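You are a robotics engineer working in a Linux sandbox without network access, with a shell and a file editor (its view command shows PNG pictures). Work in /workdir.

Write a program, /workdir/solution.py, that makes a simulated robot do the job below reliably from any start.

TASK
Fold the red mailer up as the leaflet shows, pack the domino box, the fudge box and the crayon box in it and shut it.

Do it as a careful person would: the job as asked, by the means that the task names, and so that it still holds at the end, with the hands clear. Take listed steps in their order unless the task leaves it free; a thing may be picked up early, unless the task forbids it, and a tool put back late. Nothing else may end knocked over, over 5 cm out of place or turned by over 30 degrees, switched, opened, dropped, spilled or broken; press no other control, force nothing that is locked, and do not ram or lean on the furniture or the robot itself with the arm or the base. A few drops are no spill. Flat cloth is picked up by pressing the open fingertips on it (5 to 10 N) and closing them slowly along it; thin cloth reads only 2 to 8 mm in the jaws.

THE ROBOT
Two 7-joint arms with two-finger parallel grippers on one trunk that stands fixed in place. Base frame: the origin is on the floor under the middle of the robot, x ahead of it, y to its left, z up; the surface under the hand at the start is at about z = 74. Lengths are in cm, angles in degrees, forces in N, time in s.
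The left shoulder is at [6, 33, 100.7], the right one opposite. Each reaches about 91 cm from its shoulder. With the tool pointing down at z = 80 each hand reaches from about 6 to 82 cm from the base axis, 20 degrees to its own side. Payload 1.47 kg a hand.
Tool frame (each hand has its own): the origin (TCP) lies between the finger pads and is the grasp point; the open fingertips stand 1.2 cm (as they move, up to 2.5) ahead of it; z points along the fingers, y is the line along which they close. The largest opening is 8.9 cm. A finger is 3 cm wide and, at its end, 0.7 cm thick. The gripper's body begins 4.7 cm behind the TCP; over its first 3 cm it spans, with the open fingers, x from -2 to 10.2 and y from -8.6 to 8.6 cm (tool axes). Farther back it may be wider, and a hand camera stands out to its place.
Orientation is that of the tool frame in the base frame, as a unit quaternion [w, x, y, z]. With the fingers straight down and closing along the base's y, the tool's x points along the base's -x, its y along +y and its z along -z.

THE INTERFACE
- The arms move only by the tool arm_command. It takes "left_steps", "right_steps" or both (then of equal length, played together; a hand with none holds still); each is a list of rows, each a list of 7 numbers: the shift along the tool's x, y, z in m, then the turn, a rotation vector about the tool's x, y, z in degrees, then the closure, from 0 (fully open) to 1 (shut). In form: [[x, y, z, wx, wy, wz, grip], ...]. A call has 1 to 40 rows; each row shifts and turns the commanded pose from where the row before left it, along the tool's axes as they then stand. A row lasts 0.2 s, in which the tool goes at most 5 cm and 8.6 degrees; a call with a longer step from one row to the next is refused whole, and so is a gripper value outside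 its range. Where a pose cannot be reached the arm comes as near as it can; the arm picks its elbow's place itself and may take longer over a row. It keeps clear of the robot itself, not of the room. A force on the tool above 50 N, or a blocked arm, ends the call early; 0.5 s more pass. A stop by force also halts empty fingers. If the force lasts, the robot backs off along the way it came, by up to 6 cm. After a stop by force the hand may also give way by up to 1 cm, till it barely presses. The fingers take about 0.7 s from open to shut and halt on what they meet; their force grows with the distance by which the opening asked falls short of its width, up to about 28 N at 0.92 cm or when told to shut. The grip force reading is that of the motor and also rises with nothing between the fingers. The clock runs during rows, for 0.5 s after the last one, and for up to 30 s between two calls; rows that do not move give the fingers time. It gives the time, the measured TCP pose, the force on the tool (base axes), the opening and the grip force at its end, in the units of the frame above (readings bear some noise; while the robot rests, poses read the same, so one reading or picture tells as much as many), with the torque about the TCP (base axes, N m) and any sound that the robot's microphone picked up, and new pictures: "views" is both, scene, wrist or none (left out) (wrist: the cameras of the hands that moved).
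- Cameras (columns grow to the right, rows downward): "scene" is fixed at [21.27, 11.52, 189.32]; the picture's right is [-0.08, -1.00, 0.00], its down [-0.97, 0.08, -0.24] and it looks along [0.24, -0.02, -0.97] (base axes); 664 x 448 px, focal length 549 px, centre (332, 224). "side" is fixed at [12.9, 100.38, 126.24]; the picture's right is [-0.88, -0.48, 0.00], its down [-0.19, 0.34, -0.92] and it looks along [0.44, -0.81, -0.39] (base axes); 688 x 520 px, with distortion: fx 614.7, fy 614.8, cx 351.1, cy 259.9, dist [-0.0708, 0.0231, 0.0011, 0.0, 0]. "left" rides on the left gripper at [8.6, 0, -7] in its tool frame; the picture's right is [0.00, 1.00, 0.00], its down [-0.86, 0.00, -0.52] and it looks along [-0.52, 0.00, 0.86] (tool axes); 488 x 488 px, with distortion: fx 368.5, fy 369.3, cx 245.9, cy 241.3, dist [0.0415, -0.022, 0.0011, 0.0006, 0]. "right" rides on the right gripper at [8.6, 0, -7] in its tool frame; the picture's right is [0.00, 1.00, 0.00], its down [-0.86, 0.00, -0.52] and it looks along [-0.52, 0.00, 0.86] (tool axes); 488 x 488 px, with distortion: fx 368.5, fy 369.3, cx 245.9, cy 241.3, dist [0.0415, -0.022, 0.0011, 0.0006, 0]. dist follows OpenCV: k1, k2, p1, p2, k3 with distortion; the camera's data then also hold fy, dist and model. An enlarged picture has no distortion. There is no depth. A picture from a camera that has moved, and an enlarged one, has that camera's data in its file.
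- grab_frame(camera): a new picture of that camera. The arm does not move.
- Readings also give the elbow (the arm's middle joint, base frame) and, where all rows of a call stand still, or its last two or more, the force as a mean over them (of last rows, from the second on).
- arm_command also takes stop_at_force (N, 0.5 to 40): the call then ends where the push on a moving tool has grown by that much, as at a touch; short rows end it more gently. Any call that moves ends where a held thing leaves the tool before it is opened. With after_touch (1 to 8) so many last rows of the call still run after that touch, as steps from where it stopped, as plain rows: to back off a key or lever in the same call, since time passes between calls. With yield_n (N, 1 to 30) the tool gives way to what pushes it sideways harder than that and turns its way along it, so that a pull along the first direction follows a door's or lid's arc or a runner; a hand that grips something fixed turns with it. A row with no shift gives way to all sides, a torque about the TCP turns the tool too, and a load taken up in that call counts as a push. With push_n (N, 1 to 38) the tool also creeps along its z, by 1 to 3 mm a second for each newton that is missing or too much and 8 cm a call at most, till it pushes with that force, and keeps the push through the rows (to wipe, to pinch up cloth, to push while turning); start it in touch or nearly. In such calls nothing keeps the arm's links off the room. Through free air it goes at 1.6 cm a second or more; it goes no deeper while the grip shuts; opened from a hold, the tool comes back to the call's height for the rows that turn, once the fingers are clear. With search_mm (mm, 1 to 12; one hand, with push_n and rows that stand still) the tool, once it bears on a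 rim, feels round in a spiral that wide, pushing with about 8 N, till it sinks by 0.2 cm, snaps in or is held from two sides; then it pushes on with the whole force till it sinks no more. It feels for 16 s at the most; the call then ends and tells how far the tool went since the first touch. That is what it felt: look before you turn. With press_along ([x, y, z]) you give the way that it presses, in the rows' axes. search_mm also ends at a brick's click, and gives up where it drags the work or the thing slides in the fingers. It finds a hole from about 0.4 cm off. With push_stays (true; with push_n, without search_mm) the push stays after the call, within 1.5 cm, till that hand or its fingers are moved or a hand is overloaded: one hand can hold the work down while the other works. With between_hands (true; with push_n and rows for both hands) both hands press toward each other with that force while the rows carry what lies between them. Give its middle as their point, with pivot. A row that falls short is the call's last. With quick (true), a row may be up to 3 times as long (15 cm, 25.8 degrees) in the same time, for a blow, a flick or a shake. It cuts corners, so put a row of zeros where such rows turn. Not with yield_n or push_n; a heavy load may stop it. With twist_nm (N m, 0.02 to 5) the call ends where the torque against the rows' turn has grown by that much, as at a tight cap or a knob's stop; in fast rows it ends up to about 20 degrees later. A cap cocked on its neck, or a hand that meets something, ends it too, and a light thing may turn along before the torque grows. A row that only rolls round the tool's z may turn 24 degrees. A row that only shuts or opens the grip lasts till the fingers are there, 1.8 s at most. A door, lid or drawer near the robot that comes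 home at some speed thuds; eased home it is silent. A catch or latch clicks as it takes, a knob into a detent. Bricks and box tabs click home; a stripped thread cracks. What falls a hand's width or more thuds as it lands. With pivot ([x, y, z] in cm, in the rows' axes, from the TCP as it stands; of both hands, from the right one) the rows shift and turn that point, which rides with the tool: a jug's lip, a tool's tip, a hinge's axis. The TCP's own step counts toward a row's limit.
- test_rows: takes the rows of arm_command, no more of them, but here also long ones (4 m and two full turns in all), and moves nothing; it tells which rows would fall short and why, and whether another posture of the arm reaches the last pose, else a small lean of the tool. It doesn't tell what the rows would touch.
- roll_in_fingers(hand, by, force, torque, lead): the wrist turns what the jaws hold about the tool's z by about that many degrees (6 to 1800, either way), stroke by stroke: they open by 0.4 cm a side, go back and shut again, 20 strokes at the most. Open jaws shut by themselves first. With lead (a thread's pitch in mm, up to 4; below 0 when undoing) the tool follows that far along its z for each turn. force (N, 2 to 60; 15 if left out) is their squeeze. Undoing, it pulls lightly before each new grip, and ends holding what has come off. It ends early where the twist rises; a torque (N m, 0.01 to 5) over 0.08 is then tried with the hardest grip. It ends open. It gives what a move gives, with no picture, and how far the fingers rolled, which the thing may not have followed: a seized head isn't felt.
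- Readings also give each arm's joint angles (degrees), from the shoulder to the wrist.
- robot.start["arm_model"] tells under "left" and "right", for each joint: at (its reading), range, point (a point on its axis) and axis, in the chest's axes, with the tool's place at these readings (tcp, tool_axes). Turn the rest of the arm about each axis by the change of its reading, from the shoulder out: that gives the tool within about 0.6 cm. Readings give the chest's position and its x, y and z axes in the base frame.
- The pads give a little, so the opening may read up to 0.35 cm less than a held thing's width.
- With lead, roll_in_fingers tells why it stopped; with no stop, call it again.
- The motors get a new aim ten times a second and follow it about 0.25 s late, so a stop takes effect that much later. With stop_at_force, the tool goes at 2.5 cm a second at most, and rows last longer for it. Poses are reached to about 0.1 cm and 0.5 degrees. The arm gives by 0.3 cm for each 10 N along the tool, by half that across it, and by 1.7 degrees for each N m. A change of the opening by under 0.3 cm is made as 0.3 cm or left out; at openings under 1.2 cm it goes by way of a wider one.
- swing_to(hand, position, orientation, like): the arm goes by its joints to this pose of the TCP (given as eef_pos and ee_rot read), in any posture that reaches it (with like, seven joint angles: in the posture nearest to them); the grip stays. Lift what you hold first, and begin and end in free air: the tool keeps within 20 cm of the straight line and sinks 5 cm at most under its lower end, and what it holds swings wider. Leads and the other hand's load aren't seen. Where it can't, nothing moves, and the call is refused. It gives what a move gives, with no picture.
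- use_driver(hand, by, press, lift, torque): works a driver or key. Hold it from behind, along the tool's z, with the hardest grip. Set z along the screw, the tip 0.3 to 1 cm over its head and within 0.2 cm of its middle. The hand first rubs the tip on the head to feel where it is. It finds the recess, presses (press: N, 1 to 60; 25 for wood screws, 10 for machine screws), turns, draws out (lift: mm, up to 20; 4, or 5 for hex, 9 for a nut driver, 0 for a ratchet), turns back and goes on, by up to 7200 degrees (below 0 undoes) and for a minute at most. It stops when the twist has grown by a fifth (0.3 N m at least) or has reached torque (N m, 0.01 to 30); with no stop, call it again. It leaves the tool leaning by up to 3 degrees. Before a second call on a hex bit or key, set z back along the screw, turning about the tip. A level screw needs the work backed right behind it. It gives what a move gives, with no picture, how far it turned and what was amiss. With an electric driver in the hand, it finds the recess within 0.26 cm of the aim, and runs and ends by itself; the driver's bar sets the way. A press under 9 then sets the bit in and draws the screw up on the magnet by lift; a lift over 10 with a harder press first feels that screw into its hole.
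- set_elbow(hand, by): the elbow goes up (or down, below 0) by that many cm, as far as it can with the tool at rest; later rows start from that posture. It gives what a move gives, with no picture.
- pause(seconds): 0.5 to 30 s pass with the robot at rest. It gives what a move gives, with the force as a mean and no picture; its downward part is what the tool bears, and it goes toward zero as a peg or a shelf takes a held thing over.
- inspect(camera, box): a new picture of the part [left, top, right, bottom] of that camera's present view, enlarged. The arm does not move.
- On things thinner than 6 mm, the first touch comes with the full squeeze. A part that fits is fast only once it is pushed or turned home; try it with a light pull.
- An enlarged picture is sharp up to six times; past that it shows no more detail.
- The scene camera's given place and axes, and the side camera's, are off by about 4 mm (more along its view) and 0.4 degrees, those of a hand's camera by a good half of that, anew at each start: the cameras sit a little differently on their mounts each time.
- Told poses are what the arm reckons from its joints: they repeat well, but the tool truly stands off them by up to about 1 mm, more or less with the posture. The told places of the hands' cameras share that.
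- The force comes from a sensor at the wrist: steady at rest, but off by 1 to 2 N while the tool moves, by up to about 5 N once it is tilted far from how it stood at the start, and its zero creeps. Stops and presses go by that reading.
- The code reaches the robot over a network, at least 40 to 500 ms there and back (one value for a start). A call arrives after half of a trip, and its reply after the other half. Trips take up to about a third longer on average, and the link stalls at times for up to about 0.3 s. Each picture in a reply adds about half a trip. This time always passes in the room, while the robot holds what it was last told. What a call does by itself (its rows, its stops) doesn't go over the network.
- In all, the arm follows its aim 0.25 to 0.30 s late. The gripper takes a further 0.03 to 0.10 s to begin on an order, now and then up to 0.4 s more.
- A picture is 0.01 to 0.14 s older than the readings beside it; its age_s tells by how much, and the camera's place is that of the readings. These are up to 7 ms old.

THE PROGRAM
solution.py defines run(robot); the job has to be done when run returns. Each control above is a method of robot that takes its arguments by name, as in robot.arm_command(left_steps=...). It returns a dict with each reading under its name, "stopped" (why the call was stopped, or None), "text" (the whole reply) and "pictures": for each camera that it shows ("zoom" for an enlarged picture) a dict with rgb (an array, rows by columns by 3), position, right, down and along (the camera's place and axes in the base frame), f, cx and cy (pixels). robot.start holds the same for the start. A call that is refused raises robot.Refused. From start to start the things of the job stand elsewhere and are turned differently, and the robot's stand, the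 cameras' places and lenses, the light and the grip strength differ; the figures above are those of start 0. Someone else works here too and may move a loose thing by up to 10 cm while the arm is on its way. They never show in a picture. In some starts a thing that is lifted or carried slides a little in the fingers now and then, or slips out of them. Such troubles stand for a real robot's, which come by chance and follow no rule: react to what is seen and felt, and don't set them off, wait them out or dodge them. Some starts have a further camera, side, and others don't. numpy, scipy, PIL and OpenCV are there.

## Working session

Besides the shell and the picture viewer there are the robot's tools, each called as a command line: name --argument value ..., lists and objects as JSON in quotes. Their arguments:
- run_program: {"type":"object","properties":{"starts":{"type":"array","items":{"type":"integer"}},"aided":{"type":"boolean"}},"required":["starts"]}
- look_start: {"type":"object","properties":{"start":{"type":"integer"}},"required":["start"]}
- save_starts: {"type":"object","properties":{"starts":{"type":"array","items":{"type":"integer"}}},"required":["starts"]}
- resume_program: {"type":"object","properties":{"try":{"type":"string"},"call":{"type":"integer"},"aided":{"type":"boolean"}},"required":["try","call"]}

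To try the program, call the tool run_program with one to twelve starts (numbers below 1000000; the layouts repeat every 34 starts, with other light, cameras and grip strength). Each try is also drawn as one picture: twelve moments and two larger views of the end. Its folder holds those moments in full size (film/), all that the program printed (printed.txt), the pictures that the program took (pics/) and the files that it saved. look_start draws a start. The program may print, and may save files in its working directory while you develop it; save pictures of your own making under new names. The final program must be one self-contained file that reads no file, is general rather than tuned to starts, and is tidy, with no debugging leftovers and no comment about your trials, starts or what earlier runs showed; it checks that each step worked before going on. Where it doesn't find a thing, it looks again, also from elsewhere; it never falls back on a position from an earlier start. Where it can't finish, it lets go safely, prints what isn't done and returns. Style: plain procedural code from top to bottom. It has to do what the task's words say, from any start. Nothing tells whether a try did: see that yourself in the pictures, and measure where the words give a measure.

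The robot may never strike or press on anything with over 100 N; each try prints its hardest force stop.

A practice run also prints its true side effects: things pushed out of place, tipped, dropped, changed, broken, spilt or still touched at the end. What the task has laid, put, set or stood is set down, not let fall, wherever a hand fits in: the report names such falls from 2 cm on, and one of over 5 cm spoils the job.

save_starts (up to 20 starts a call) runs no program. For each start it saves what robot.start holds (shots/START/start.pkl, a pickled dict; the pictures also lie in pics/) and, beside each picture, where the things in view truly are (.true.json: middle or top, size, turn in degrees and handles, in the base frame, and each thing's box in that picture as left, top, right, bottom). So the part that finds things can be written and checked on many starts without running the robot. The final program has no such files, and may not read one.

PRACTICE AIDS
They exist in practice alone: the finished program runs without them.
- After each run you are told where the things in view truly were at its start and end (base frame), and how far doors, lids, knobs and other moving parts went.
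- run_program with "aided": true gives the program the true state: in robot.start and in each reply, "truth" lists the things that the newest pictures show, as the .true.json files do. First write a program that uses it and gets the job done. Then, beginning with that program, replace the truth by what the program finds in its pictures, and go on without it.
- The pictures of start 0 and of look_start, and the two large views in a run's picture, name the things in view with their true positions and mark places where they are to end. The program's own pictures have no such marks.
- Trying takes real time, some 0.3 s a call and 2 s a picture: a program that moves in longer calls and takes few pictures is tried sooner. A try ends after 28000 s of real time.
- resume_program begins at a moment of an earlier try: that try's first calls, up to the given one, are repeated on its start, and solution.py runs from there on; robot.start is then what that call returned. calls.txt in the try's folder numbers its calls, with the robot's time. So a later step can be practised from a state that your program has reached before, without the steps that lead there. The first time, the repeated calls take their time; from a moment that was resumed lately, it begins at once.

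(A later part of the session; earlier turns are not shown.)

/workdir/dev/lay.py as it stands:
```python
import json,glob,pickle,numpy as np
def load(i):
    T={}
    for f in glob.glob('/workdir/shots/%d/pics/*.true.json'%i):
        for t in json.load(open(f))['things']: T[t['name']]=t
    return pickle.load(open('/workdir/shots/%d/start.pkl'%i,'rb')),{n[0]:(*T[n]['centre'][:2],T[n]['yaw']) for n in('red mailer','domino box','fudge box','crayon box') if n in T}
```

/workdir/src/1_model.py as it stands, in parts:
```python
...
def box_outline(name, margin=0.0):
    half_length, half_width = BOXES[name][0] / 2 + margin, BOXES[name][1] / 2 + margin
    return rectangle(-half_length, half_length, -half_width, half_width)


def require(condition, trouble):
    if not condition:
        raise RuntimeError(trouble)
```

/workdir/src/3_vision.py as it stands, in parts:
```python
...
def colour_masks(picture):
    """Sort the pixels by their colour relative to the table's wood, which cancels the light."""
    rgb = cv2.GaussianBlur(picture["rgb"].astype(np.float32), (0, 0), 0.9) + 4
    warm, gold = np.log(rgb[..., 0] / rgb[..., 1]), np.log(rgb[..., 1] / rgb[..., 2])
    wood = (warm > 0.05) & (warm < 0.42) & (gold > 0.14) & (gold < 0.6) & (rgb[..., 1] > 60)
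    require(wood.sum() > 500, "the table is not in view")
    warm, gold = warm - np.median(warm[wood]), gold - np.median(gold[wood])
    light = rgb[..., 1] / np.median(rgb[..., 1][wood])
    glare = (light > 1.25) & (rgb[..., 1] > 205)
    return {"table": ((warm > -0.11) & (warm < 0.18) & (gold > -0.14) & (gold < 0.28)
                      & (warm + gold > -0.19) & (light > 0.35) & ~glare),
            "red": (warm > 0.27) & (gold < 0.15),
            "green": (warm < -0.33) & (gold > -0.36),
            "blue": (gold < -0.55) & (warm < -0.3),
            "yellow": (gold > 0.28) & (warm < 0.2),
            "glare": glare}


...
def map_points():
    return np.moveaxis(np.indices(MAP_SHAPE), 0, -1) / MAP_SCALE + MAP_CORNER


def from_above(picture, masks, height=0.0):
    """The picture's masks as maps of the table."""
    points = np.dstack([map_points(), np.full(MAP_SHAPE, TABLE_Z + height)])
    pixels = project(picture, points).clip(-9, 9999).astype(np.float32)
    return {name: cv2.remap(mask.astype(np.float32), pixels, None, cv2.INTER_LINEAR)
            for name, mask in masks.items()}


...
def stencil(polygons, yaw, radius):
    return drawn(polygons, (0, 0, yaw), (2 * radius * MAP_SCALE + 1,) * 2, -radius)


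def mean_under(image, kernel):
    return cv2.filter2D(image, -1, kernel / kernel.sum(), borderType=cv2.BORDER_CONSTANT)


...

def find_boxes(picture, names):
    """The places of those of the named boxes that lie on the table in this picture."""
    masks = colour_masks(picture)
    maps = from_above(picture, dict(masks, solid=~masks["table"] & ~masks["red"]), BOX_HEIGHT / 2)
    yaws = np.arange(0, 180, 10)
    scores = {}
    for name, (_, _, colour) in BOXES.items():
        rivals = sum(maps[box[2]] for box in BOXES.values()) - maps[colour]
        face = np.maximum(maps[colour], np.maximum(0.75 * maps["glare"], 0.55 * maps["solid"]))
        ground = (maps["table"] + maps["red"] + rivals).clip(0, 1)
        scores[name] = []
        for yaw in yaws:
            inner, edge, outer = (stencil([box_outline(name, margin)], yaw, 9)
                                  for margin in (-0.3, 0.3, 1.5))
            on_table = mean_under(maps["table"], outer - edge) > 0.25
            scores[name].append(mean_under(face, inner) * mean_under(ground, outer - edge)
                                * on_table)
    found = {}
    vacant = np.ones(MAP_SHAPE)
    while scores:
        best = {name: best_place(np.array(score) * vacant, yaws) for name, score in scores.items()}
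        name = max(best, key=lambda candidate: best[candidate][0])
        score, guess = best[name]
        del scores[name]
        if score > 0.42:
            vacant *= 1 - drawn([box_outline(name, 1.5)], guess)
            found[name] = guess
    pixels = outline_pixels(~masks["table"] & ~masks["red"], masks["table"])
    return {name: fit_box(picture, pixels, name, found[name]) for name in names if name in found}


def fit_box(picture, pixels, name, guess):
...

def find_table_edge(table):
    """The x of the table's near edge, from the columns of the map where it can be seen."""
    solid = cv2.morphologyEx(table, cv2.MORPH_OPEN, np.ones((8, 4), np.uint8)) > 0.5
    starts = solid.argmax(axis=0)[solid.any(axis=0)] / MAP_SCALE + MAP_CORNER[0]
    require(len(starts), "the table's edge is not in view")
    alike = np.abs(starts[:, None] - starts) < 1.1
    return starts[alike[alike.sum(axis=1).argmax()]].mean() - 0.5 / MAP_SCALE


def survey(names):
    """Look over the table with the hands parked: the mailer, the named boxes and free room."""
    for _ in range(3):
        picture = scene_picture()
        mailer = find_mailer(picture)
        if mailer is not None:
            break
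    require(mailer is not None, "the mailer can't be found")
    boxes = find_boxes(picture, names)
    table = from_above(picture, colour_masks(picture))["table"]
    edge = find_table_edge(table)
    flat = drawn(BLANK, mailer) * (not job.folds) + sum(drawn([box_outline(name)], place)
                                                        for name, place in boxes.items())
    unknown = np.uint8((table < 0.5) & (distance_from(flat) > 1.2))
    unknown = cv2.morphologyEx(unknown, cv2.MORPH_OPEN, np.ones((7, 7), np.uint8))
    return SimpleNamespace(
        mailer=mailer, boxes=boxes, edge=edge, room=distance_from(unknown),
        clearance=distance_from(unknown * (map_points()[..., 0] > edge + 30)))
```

View /workdir/tmp/m.png

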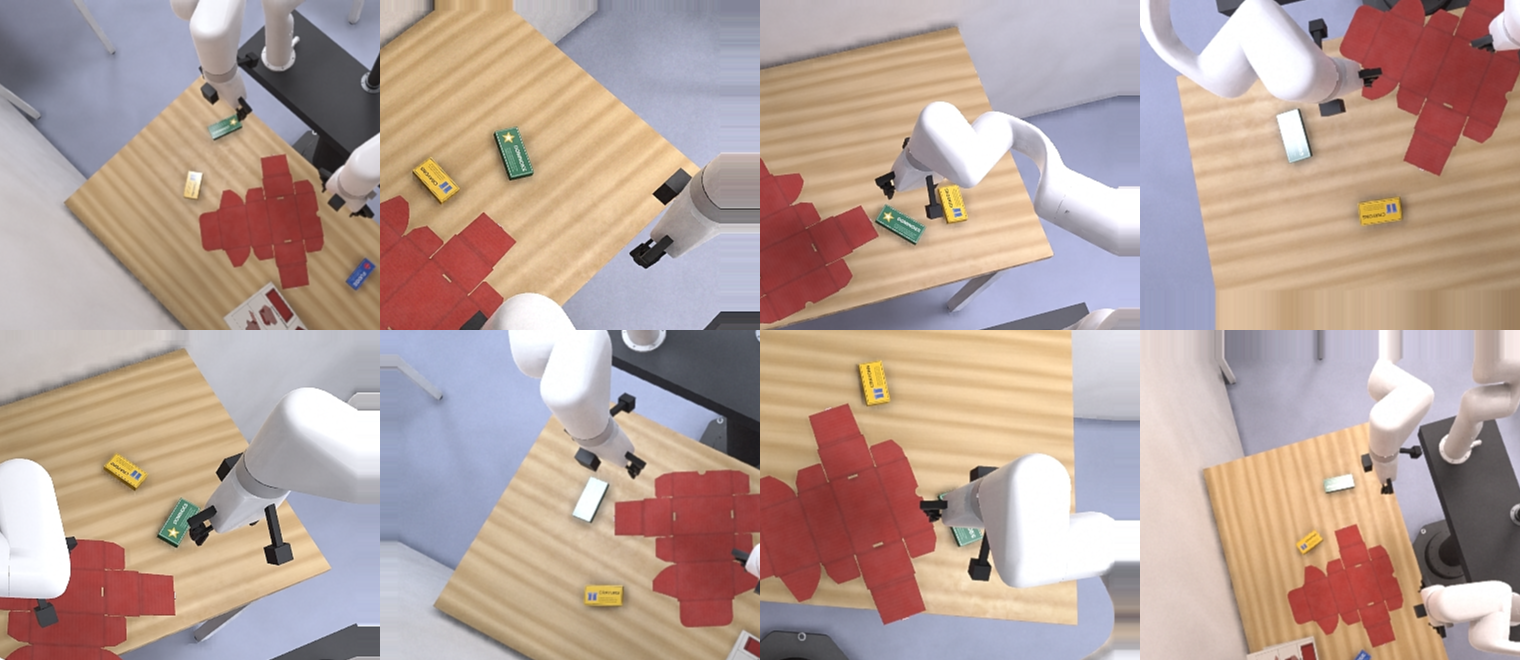

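```bash
cd /workdir && for r in 017 018; do cut -c1-170 runs/${r}*/printed.txt; done | head -48; grep -l drag runs/*/printed.txt
```

```text
4  |l [14.   7.5  0. ] g0.0 F[-0.   0.1  0.1][ 18  22  -8 125   5  33  20] |r [14.   7.5  0. ] g0.0 F[-0.1 -0.3  0.2][33 44 -5 87  4 48 13]  
5  |l [13.4  6.9  0. ] g0.0 F[ 0.6  0.3 -0.2] |r [13.4  6.9 -0. ] g0.0 F[ 0.5 -0.3  0.4]  
CK a 6
10 under |l [ 3.  -0.9  0.5] g0.0 F[ 2.3 -4.1  9.8][ 13  17   6 139  77  37 -51] |r [ 3.6 -9.1  0.3] g6.0 F[ 0.9 -0.5  1.5][ 60  18   1 138 -88  35  52]  
11 5 |r [ 3.5 -9.1  1.3] g6.1 F[ 1.7 -1.   0.3]  F3
12 10 |r [ 3.6 -9.   1.9] g6.1 F[ 1.9 -1.3 -0.5]  F8
13 20 |r [ 3.5 -8.7  3.2] g6.1 F[ 2.7 -1.2 -1.7] M[0.  0.2 0.1] 0 t0 F18
14 30 |r [ 3.5 -8.2  4.3] g6.1 F[ 1.9 -1.6 -1.5] M[0.  0.2 0.1] 0 t0 F27
15 45 |r [ 3.6 -7.1  5.9] g6.1 F[ 2.8 -2.9 -0.5] M[ 0.   0.3 -0. ] 0 t0 F42
16 60 |r [ 3.5 -5.6  6.6] g6.1 F[ 1.7 -2.4  0.5] M[ 0.   0.3 -0. ] 1 t0 F57
17 in |r [ 3.5 -3.8  3.4] g6.1 F[ 0.6 -3.4  0.8] M[ 0.   0.6 -0. ] 2 t0 F54
18 grip |l [ 3.1 -0.7  0.5] g0.0 F[ 1.  -0.6  7.7] |r [ 3.4 -5.9  2.2] g0.3 F[0.  2.9 3. ] M[ 0.1  0.5 -0. ] 1 t0 F59
CK b 18
21 hold |l [4.  7.1 0.7] g0.0 F[ 2.1 -4.   7. ] |r [ 3.4 -6.1  2.2] g0.3 F[0.8 0.2 4.6] M[ 0.1  0.3 -0. ] 0 t0 
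22 10 |l [4.  7.1 0.7] g0.0 F[ 0.6 -3.5  6.7] |r [ 3.5 -5.8  3.7] g0.3 F[-0.2  1.5  0. ] M[0.2 0.3 0.7] 0 t8 B8
23 20 |l [3.9 7.1 0.8] g0.0 F[ 0.3 -3.   7.1] |r [ 3.5 -5.2  5.5] g0.3 F[-0.4  0.5 -0.6] M[0.2 0.4 1.6] 0 t17 F57 B16
24 35 |l [3.9 7.2 0.8] g0.0 F[-0.3 -1.4  6.6] |r [ 3.5 -3.6  7.9] g0.3 F[-0.1 -1.4 -1. ] M[0.3 1.  2.8] 0 t31 F53 B30 L1
25 50 |l [3.9 7.3 0.8] g0.0 F[-0.3 -0.6  5.9] |r [ 3.5 -1.4 10. ] g0.3 F[-1.7 -1.6 -0.7] M[0.3 1.9 3.8] 0 t46 F49 B46
26 65 |l [3.9 7.3 0.8] g0.0 F[-0.4 -0.2  5.6] |r [ 3.5  1.2 11.5] g0.3 F[ 0.8 -3.4  2.3] M[0.3 3.  4.6] 0 t61 F44 B61
27 30 |l [4.  7.3 0.8] g0.0 F[ 0.1 -0.8  6.2] |r [ 3.5 -4.   7.3] g0.3 F[-1.8  2.5 -0.1] M[0.2 1.  2.5] 0 t28 F53 B27
30 0 |l [22.1 15.  10. ] g0.0 F[ 0.6 -0.7 -0.2] |r [ 3.5 -6.1  2.2] g0.3 F[ 2.8 -0.5  8.3] M[ 0.3  0.3 -0. ] 0 t0 F59 B22
31 135 |r [ 3.5 -3.7  1.9] g0.3 F[-0.2  0.9 10.1][ 19  56  22  73   8  90 -55] M[ 0.4 -0.2 -0. ] 0 t0 F135
32 85 |r [ 3.3 -5.2  2.6] g0.3 F[ 1.1 -1.4 10.6] M[ 0.2  0.2 -0. ] 0 t0 F85
CK c 32
35 rel |r [ 3.5 -6.9 10. ] g2.5 F[ 0.4 -0.2  0.5] M[ 0.1 -0.5  1.9] -1 t20 F64 B20
   >> 37 ['stops so far: 1, the hardest at 56 N', 'stopped in row 4 (right hand): the force on the tool passed its limit at 56 N (the readings are from after the stop); t
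   >> 38 ['stops so far: 1, the hardest at 56 N']
   >> 39 ['stops so far: 1, the hardest at 56 N']
39 under |l [ 3.7 25.3  1.6] g0.0 F[ 1.1 -1.2  0.2][  2  57   4  75  60  64 -35] |r [3.  4.9 3.9] g1.2 F[ 0.6 10.1 37. ][  19   23   16  124   68   23 -117] M[-0.6  4.2 -
   >> 40 ['stops so far: 1, the hardest at 56 N']
40 30 |l [ 3.6 24.2  7.1] g0.0 F[ 0.8 -1.  -0.4] |r [2.9 4.7 3.6] g1.1 F[-0.9 11.4 30.2] M[-0.7  3.8 -0. ] 0 t0 F156 B12 L-2 rfe-51 lfe-51
   >> 41 ['stops so far: 1, the hardest at 56 N']
41 50 |l [ 3.6 20.5 13.3] g0.0 F[ 0.9 -1.  -0.2] |r [2.9 4.2 2.9] g1.1 F[-0.8  6.2 22.6] M[-0.7  3.  -0. ] 0 t0 F162 rfe-74 lfe-74
   >> 42 ['stops so far: 1, the hardest at 56 N']
42 70 |l [ 3.5 14.4 18. ] g0.0 F[ 0.8 -0.9  0. ] |r [2.9 4.3 2.9] g1.1 F[-0.9  6.9 22. ] M[-0.7  3.  -0. ] 0 t0 rfe-77 lfe-77
   >> 43 ['stops so far: 1, the hardest at 56 N']
43 90 |l [ 3.5  6.7 20. ] g0.0 F[ 0.9 -1.1 -0.1] |r [2.9 4.3 2.9] g1.1 F[-0.6  6.7 21.8] M[-0.7  3.  -0. ] 0 t0 
   >> 44 ['stops so far: 1, the hardest at 56 N']
44 105 |l [ 3.6  1.6 19.8] g0.0 F[ 0.9 -0.9 -0.2] |r [2.9 4.3 2.9] g1.1 F[-0.7  6.4 22.2] M[-0.7  3.  -0. ] 0 t0 
   >> 45 ['stops so far: 1, the hardest at 56 N', 'stopped in row 1 (right hand): the held thing left the tool; the commanded pose is now the measured one']
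   >> 46 ['stops so far: 1, the hardest at 56 N', 'stopped in row 8 (right hand): the held thing left the tool; the commanded pose is now the measured one']
   >> 47 ['stops so far: 1, the hardest at 56 N']
   >> 48 ['stops so far: 1, the hardest at 56 N']
48 120 |l [ 3.6 -3.5 18.3] g0.0 F[ 0.7 -1.1  0.4] |r [13.4  3.8  2.1] g0.0 F[-11.7   1.   28.5] M[ 7.7  1.6 -0. ] -4 t0 F166 B16 rfe-79 lfe-79
   >> 49 ['stops so far: 1, the hardest at 56 N']
49 130 |l [ 3.6 -6.6 16.4] g0.0 F[ 0.5 -1.2  0.2] |r [13.5  3.8  2.1] g0.0 F[-8.7 -0.9 33.3] M[ 7.8  1.6 -0. ] -4 t0 
   >> 50 ['stops so far: 1, the hardest at 56 N']
50 136 |l [ 3.6 -8.3 15. ] g0.0 F[ 0.9 -0.9 -0.2] |r [13.5  3.8  2.1] g0.0 F[-10.9   0.5  28.8] M[ 7.8  1.6 -0. ] -4 t0 
runs/028_start30/printed.txt
```

```bash
cd /workdir && for r in 019 020 021 022 023 024 025 026 027 028 034 035 036; do echo "== $r $(sed -n '/^def run/,$p' runs/${r}*/solution.py | grep -v '^CK' | tail -n +2 | tr '\n' ';' | tr -s ' ' | cut -c1-330)"; done; grep -v '>>' runs/028*/printed.txt | cut -c1-150 | head -50
```

```text
== 019  restore(robot);true_frame(); raise_back();true_frame(); grip_front(1);go({-1:up(-1,8)});st('free');snap();ck('d');
== 020  restore(robot);true_frame(); front_ear(-1);ck('e');back_ear(-1);ck('f');snap();
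== 021  restore(robot);true_frame(); go({-1:[[22,0,12,40,0,0,0],[38,0,16,0,0,180,4.5]]}); go({1:with_(cur(1),gap=.9)});go({1:[2.2,-5.15,5.3,45,0,90,.9]},v=.3);go({1:[2.2,-5.15,5.3,45,0,90,0]});go({1:up(1,-.3)});st('regrip',j=1); prebend_side(1);side_wall(-1);ck('h');snap();
== 022  restore(robot);print(robot.start['text'][-300:],list(robot.start)); go({1:up(1,-.45)},v=.2);st('down');true_frame();pic(1); go({-1:[8,0,10,0,0,180,0]}); for z in(8,7.7,7.5,7.3):; go({-1:[8,0,z,0,0,180,0]},v=.3);st(z,[-1]); go({-1:up(-1,5)});st('up');pic(1);snap();ck('i');
== 023  restore(robot);h=-1; go({1:up(1,-.8),-1:up(-1,-.2)},v=.2);st('down');true_frame(); C=lambda x,z,g:[x+.6+g/2,1.2,z,0,0,180,g]; for g in(2.5,1.4,.9,.6):; go({h:C(8.5-max(g,1)/2-g/2-.6,2.6,g)},v=.2);st(g,[h]); pic(1);zoom(1,(-7.5,0,1),2.5); for k in range(4):; go({h:up(h,-.3)},v=.1);st(k,[h]);print(S['r']['left_grasp_force']); zoo
== 024  restore(robot);true_frame(); go({-1:[7.7,0,10,0,0,180,0]}); for z in(8,7.7,7.5,7.3,7.1,6.9):; go({-1:[7.7,0,z,0,0,180,0]},v=.2);st(z,[-1]); go({-1:up(-1,5)});st('up');zoom(1,(-7.5,0,1),2.5);snap();ck('j');
== 025  restore(robot);true_frame(); go({-1:[[20,0,16,0,0,180,0]]});sw(-1,[22,12,14,50,0,0,0]); def P(b,s=5.5): return [5,5.15+s*cs(b)+1.75*sn(b)+1.6*max(0,cs(b)),.15+s*sn(b)-1.75*cs(b),70,0,0,0]; go({-1:[with_(P(45),x=16,z=4.5),with_(P(45),z=4.5)]});st('pre',[-1],j=1); for y in(10,9,8.3,7.7,7.2,6.8):; go({-1:with_(cur(-1),y=y)},v=.3);
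== 026  restore(robot);true_frame(); raise_back();true_frame(); grip_front(1);go({-1:up(-1,8)});ck('d');true_frame(); front_ear(-1);back_ear(-1);ck('f');true_frame(); grip_ears(-1);ck('g');
== 027  restore(robot); for k in range(5):; if angles().get('B',0)>85.5: break; go({-1:cur(-1)+[0,-.15,-.25,0,0,0,0]},v=.1);st(k); relax(-1);st('relax'); go({1:with_(cur(1),gap=2.5)});go({1:cur(1)+[4,0,5,0,0,0,0]});st('free');true_frame();snap();ck('h'); go({1:[18,-8,12,30,0,90,0]}); front_ear(1);back_ear(1,1);go({1:[20,0,14,40,0,0,0]}
== 028  restore(robot);true_frame(); front_ear(-1);back_ear(-1);ck('f');true_frame(); grip_ears(-1,angles()['B']);let_go(1);ck('g');true_frame(); front_ear(1);back_ear(1,1);go({1:[[20,0,12,50,0,90,0],[26,-2,20,0,-14,180,4.5]]});ck('i'); prebend_side(-1);true_frame();side_wall(1);ck('j');snap();true_frame(); pinch_side(1);let_go(-1);go(
== 034  restore(robot);true_frame(); h=1; V=[13,-1.5,6.5,-15,-10,90,0]; go({h:[[14,-3,14,0,-14,180,0],[14,-3,14,0,-14,90,0],V]});fine('view'); pic(1);zoom(1,(7.5,0,.7),2);zoom(1,(7.8,-5,7.5),2); T=lambda z,x=7.65:[x,0,z,0,-14,180,0]; go({h:[[14,-3,14,0,-14,90,0],[14,-3,14,0,-14,180,0],T(9)]}); for z in(8.2,7.9,7.6,7.3,7,6.7):; go({h:T(
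== 035  restore(robot);true_frame(); h=1; P=lambda g,z=3.6:[8.5-max(g,1)/2,.8,z,0,-14,180,g]; go({h:[with_(P(3,9),x=8),with_(P(3),x=8),P(1.4)]},v=1);go({h:P(.5)});fine('pinch'); for z in(3,2.6,2.2,1.8,1.4):; go({h:P(.5,z)},v=.15);fine(z); go({h:P(.5,now(h)[2])});go({h:P(1.6,now(h)[2])});fine('open'); if angles()['rT']<74:; go({h:P(1.6)
== 036  restore(robot);true_frame(); prebend_side(-1);true_frame();side_wall(1);ck('j');true_frame(); pinch_side(1);let_go(-1);go({-1:[26,-2,20,0,-14,180,4.5]});st('',j=1); prebend_side(1);true_frame();side_wall(-1);st();ck('k');snap();
51 fe |l [ 5.6 -3.5  4. ] g0.0 F[1.9 1.7 0.5]  B64 lfe172
52 rel |l [12.  -2.   3.9] g0.0 F[ 0.3 -0.5 -0.2] |r [ 2.2 -5.3  5.1] g0.3 F[ 1.7 -1.   6.2]  lfe89
53 pre |l [12.2  8.7  3.4] g0.0 F[ 1.1 -1.1 -0.2][  -4   36   -6  116   72   75 -152]  
54 mid |l [6.6 1.8 3. ] g0.0 F[ 2.1 -1.1  0.3]  B74 lbe119
55 (4.8, 3, 2.3) |l [5.  3.  2.2] g0.0 F[ 2.5 -1.8  0.6]  B65 lbe147
56 (4.2, 4.1, 2) |l [4.3 4.1 1.9] g0.0 F[ 2.1 -2.3 -0.2]  B56 lbe167
57 rel |l [13.1  2.   3.9] g0.0 F[ 1.1 -0.9 -0.3] |r [ 2.2 -5.3  5.1] g0.3 F[ 1.9 -1.   6.3]  lbe85
CK f 57
59 in |l [8.1 2.3 3.4] g4.0 F[ 0.3 -0.7  0. ][ -85  -22  111  153  -32   -9 -114] |r [ 2.1 -5.4  5.1] g0.3 F[ 1.5 -0.5  5.8][  24   13   14  138   94 
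61 grip |l [8.1 2.2 3.4] g0.3 F[-0.7 -0.5  0. ] |r [ 2.1 -5.4  5.1] g0.3 F[ 1.4 -0.4  5.7]  lbe89
62 drag |l [8.  1.3 2.2] g0.3 F[ 0.7  3.  12. ] |r [ 2.1 -5.3  5.1] g0.3 F[1.4 0.3 5. ]  B73 lfe91 lbe90
63 0 |l [8.  1.2 2. ] g0.3 F[ 1.1  3.5 12.8]  B75
64 1 |l [8.  1.1 1.7] g0.3 F[ 1.   4.8 13. ]  B78
65 2 |l [8.  1.  1.6] g0.3 F[ 1.5  5.  14.8]  B80
66 3 |l [7.9 1.  1.5] g0.3 F[ 1.6  5.  18.9]  B81
67 4 |l [7.9 1.  1.4] g0.3 F[ 2.   6.4 20.1]  F89 B83 lfe92
68 5 |l [7.9 0.9 1.2] g0.3 F[ 2.4  7.4 21. ]  B85 lbe92
69 6 |l [7.9 0.8 1. ] g0.3 F[ 2.8  8.8 22. ]  B87
70 relax |l [8.  0.8 1. ] g0.3 F[ 1.2 -4.3  9.6] |r [ 2.1 -5.3  5.1] g0.3 F[0.7 0.9 5.4]  lbe91
CK g 72
74 fe |r [ 5.5 -3.7  4.1] g0.0 F[ 1.   1.6 -0.7] M[-0.2 -0.2 -0. ] -2 t0 F91 B88 rfe170 lfe93 lbe92
75 rel |l [8.  1.  0.9] g0.3 F[ 0.1 -0.9  6. ] |r [12.  -2.1  4. ] g0.0 F[-0.  -0.3 -0.4] M[-0.1  0.  -0. ] -1 t0 rfe87 lfe92
76 pre |r [12.2  8.6  3.6] g0.0 F[ 1.2 -0.3 -0.3][   0   35    7  117   80   62 -149] M[-0.1  0.1 -0. ] -1 t0 lbe91
77 mid |r [6.6 1.7 3. ] g0.0 F[ 2.  -0.6  0. ] M[-0.1  0.   0.1] -1 t0 rbe125
78 (5.1, 2.9) |r [5.2 2.8 3. ] g0.0 F[ 2.9 -1.4 -0.5] M[-0.2  0.1  0.1] 0 t0 rbe153
79 (4.8, 3.8) |r [4.9 3.7 3. ] g0.0 F[ 1.5 -1.8 -0.4] M[-0.1  0.3  0.1] 0 t0 lfe91 rbe171
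80 rel |l [8.  1.1 0.9] g0.3 F[1.3 0.4 4.3] |r [13.1  1.9  4. ] g0.0 F[ 0.6 -0.5 -0.2] M[-0.1  0.2 -0. ] 0 t0 rbe87
CK i 81
82 45 |l [ 2.6  1.  12.1] g0.3 F[ 0.4 -0.3  1.3][-102  -28  149  107  -27   75 -125] M[2.6 0.1 5.9] 0 t44 lbe90
83 0 |l [8.1 1.1 0.9] g0.3 F[ 0.1 -0.5  3.7] M[-0.1  0.2 -0. ] 0 t0 
84 pre |r [28.1  0.2  2.3] g4.6 F[ 0.5 -0.2  0.2][  -4    4   17  153  -25   10 -143]  
85 90 |r [12.1  0.2 12.6] g4.6 F[ 0.7 -0.   0.3]  F92 B89 rO85 rT7 rI6
86 flat |r [7.  0.2 8. ] g5.4 F[ 0.6 -0.5  4.1] M[-0.1 -0.1 -0. ] -1 t0 rfe90 rbe90 rO90 rT68 rI26
87 plough |r [7.1 0.2 2.7] g3.8 F[-0.7 -0.2  1.6] M[-0.1 -0.1 -0. ] -1 t0 rT70 rI86
89 pinch |r [8.1 0.3 2.7] g0.9 F[-1.   0.5  0.6]  rT69 rI111
90 2.4 |r [8.1 0.3 2.6] g0.9 F[ 2.8 -3.   9.4]  
91 2 |r [8.1 0.3 2.6] g0.9 F[ 5.7 -6.1 17.8]  
92 1.6 |r [8.1 0.3 2.6] g0.9 F[ 7.6 -9.5 26.3]  
95 out |l [7.9 0.9 0.9] g0.3 F[-1.2 -0.2  3.8] |r [ 8.1  0.3 10.6] g2.8 F[ 0.3 -0.1  0.6] M[0.2 0.1 0.1] 1 t0 rfe87 lfe89 lbe89 rT39 rI65
98 press |r [7.8 1.4 7.9] g0.0 F[ 7.3 -6.4 21.1] M[ 0.2  0.1 -0. ] 1 t0 rfe88 rO50 rT42 rI77
99 up |l [7.9 0.9 0.9] g0.3 F[-0.3 -0.8  4.9] |r [7.9 1.4 9.9] g0.0 F[ 0.1 -0.   0.2] M[0.2 0.1 0.1] 1 t0 rfe87 rbe88 rT39 rI65
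CK j 99
101 STOP |l [8.5 1.1 0.9] g0.3 F[3.5 0.9 2.1] |r [8.7 0.7 6.2] g4.0 F[ 2.2 -1.7  4.3] M[-0.5  0.2 -0. ] 0 t0 lfe90 rbe84 lbe90 rO32 rT117 rI3
Traceback (most recent call last):
  File "solution.py", line 232, in run
    pinch_side(1);let_go(-1);go({-1:[26,-2,20,0,-14,180,4.5]});st('',j=1)
```

```bash
cd /workdir && python3 - <<'E'
s=open('src/3_vision.py').read()
s=s.replace('''    light = rgb[..., 1] / np.median(rgb[..., 1][wood])
    glare = (light > 1.25) & (rgb[..., 1] > 205)
    return {"table": ((warm > -0.11) & (warm < 0.18) & (gold > -0.14) & (gold < 0.28)
                      & (warm + gold > -0.19) & (light > 0.35) & ~glare),
            "red": (warm > 0.27) & (gold < 0.15),
            "green": (warm < -0.33) & (gold > -0.36),
            "blue": (gold < -0.55) & (warm < -0.3),
            "yellow": (gold > 0.28) & (warm < 0.2),
            "glare": glare}
''','''    wood_near = cv2.blur(np.float32(wood), (121, 121))
    light = rgb[..., 1] * (wood_near + 0.01) / (cv2.blur(rgb[..., 1] * wood, (121, 121))
                                                + 0.01 * np.median(rgb[..., 1][wood]))
    glare = (light > 1.22) & (rgb[..., 1] > 205)
    table = ((warm > -0.12) & (warm < 0.18) & (gold > -0.14) & (gold < 0.28)
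             & (warm + gold > -0.21) & (light > 0.35) & ~glare)
    red = (warm > 0.27) & (gold < 0.15)
    return {"table": table, "red": red, "glare": glare,
            "green": (warm < -0.33) & (gold > -0.36),
            "blue": (gold < -0.55) & (warm < -0.3),
            "yellow": (gold > 0.28) & (warm < 0.2),
            "other": ~table & ~red & (light > 0.55)}
''')
a=s.index('def find_boxes');b=s.index('    found = {}')
s=s[:a]+'''def find_boxes(picture, names):
    """The places of those of the named boxes that lie on the table in this picture."""
    masks = colour_masks(picture)
    maps = from_above(picture, masks, BOX_HEIGHT / 2)
    yaws = np.arange(0, 180, 10)
    scores = {}
    for name in names:
        colour = maps[BOXES[name][2]]
        rivals = sum(maps[box[2]] for box in BOXES.values()) - colour
        face = np.maximum(colour, np.maximum(0.75 * maps["glare"], 0.6 * maps["other"]) - rivals)
        ground = (maps["table"] + maps["red"] + rivals).clip(0, 1)
        scores[name] = []
        for yaw in yaws:
            inner, edge, outer = (stencil([box_outline(name, margin)], yaw, 9)
                                  for margin in (-0.3, 0.3, 1.5))
            on_table = mean_under(maps["table"], outer - edge) > 0.25
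            scores[name].append(mean_under(face, inner) * mean_under(ground, outer - edge)
                                * on_table)
'''+s[b:]
s=s.replace('''    return {name: fit_box(picture, pixels, name, found[name]) for name in names if name in found}''','''    return {name: fit_box(picture, pixels, name, guess) for name, guess in found.items()}''')
a=s.index('def find_table_edge');b=s.index('def survey')
s=s[:a]+'''def find_table_edge(table):
    """The x of the table's near edge, from the columns of the map where it can be seen."""
    solid = cv2.morphologyEx(table, cv2.MORPH_OPEN, np.ones((8, 4), np.uint8)) > 0.5
    solid &= np.abs(map_points()[..., 1]) < 45
    starts = np.sort(solid.argmax(axis=0)[solid.any(axis=0)]) / MAP_SCALE + MAP_CORNER[0]
    alike = np.abs(starts[:, None] - starts) < 1.1
    straight = np.flatnonzero(alike.sum(axis=1) > 15 * MAP_SCALE)
    require(len(straight), "the table's edge is not in view")
    return starts[straight][starts[straight] < starts[straight[0]] + 2.1].mean() - 0.5 / MAP_SCALE


'''+s[b:]
open('src/3_vision.py','w').write(s)
E
python3 dev/vtest.py 2>&1 | cut -c1-150 | awk '{$2="";print}'; python3 -c "
import pickle;d=pickle.load(open('/workdir/shots/0/start.pkl','rb'))['arm_model'];print(d['left']['range'],d['right']['range'])"
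```

```text
0  edge 23.8 [-0.9 -1.1 -0.9] d[-0.3 0.1 -1.1] c[-0.2 0.1 0.1] f[ 0.5 -0.6 3. ]
1  edge 23.6 [-0.7 -0.4 0. ] c[ 0.1 -0.1 -1.5] d[-0.1 -0.2 1.3] f[ 0.2 -0.1 0. ]
2  edge 38.2 [-1.3 0.6 -0.6] c[-0.1 0.1 -0.2] f[-0.4 0. 0.4]
3  edge 38.8 [-0.6 0.3 0.1] c[0.1 0.1 0.6] d[ 0.2 -0.1 1.2] f[-0.1 0.6 -0.4]
4  edge 29.4 [ 0. 0.4 -0.1] c[0. 0.2 0.3] d[ 0.1 0. -0. ]
5  edge 34.2 [-0.3 0.4 0.7] c[0. 0.1 0.6] f[-0.6 0.1 -6.3] d[ 19.8 44.5 -85. ]
6  edge 29.5 [-0.2 -0.2 -0.6] c[ 0. 0. -1.4] f[-25.8 -74.8 2. ] d[-0.1 -0.3 -3. ]
7  edge 38.9 [-0.9 -0.4 0.3] c[ 0.1 0. -0. ] f[ 0.1 0.1 -0.3] d[ 0.2 -0.1 1.4]
8  edge 28.6 [-1.1 -0.9 -0.2] d[ 0.2 -0.8 -1.2] f[-0.3 0.6 0.7] c[-0.3 -0.6 -4. ]
9  edge 34.6 [-0.1 -0.3 0.6] c[ 0.3 -0. -0.2] d[ 0.4 -0.1 -0.4] f[-0.1 -0.1 0.6]
10  edge 39.2 [-0.7 -0.6 0.3] c[0.1 0.2 1. ] d[0.4 0.2 0.1] f[-0.3 0.3 2.6]
11  edge 38.6 [-1.1 0.4 0.1] d[ 0.1 -0. -0.5] c[0. 0.1 0.3] f[-0.3 -0. -0.3]
12  edge 30.1 [ 0.2 -0.8 0.1] d[-0.1 0.1 -1.4] c[ 0.1 0.1 -1.5] f[-0. 0.5 -0.7]
13  table's edge is not in view
14  edge 34.8 [ 0.3 -0.5 -0.2] c[-0.1 0. -0.3] f[ 0.2 -0. 3. ]
15  edge 25.4 [ 1. 0.4 -0.2] d[-0.3 0. 0.5] f[-0.4 -0.4 -3. ] c[-0.1 -0.3 0.4]
16  edge 28.8 [-0.5 -0.3 0.1] d[-0.2 -0.3 0.5] c[-0. -0.1 0.9] f[ 6.6 -67.7 36. ]
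17  edge 46.3 [ 0.1 -0.1 0.4] c[0.2 0. 0.9] f[-0.3 0.2 -2.3] d[ 0.4 -0.1 -1.1]
18  edge 25.9 [1.2 0.2 0.4] c[0.2 0. 0.5] d[ 0. -0.1 -1. ] f[-1.6 0.7 -4. ]
19  edge 29.6 [-0.3 0.5 -0.5] c[-0.2 0.1 0.5] d[-0.1 -0. -0.6] f[-0.3 -0.2 -0.3]
20  edge 29.8 [ 0.3 -0.3 -0.1] c[-0.1 -0.3 1.6] d[-0.3 -0.1 -1. ] f[ 2.2 1.7 -50. ]
21  edge 33.8 [-0.7 0.2 -0. ] d[0. 0.2 1. ] f[ 0.1 0. -4.3] c[-0.2 0.2 -0.5]
22  edge 29.9 [0.1 0.1 1. ] c[0.3 0.1 0.6] f[-0.2 0.4 1.3] d[ 0.5 -0. 3.1]
23  edge 29.8 [0.1 0.3 0.5] c[-0.1 0.1 0.9] f[-0.1 -0.4 1.9] d[ 0. -0. 0.2]
24  edge 29.6 [-0.2 -0.6 0.1] c[ 0.2 0.4 -0.3] f[-0.6 0. -5. ] d[ 0.5 -0.1 -0.1]
25  edge 40.0 [0.2 0.2 0.1] c[-0.1 0.2 -0.2] d[0.2 0.1 0.2] f[ 0. 0. -0.3]
26  edge 33.8 [-1. -0.6 -0.3] c[-0.1 0. -0. ] f[0.1 0. 0.6]
27  edge 34.5 [-0.4 1. -0.9] c[-0.1 -0.1 0.8] d[-0.7 -0. 0. ] f[ 0.3 -0.1 4. ]
28  edge 29.5 [0. 0.2 0.5] d[ 0.2 -0.1 0.9] f[ 1.1 0.2 10. ] c[ 18.9 37.4 -89. ]
29  edge 29.5 [ 0.3 -0.8 0.7] d[25.4 12.4 41. ]
30  edge 35.5 [ 1.1 -0.2 0.5] d[0.3 0.1 0.7] c[0.5 0.9 7. ]
31  edge 25.6 [ 1. -1.1 0.2] c[ 0.1 -0.2 -0.3] f[0.1 0.3 2.9] d[ 0.1 -0.4 0.4]
32  edge 34.5 [-0.3 0.5 0.5] c[0.1 0.1 0.2] d[20.6 4.2 47. ]
33  edge 30.8 [ 1.2 -0.4 -0.2] c[-0.3 0.1 -2.6] d[-0.4 0. 1.9]
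[[-175.0, 175.0], [-116.0, 118.0], [-175.0, 175.0], [-3.0, 181.0], [-175.0, 175.0], [-95.0, 178.0], [-175.0, 175.0]] [[-175.0, 175.0], [-116.0, 118.0], [-175.0, 175.0], [-3.0, 181.0], [-175.0, 175.0], [-95.0, 178.0], [-175.0, 175.0]]
```

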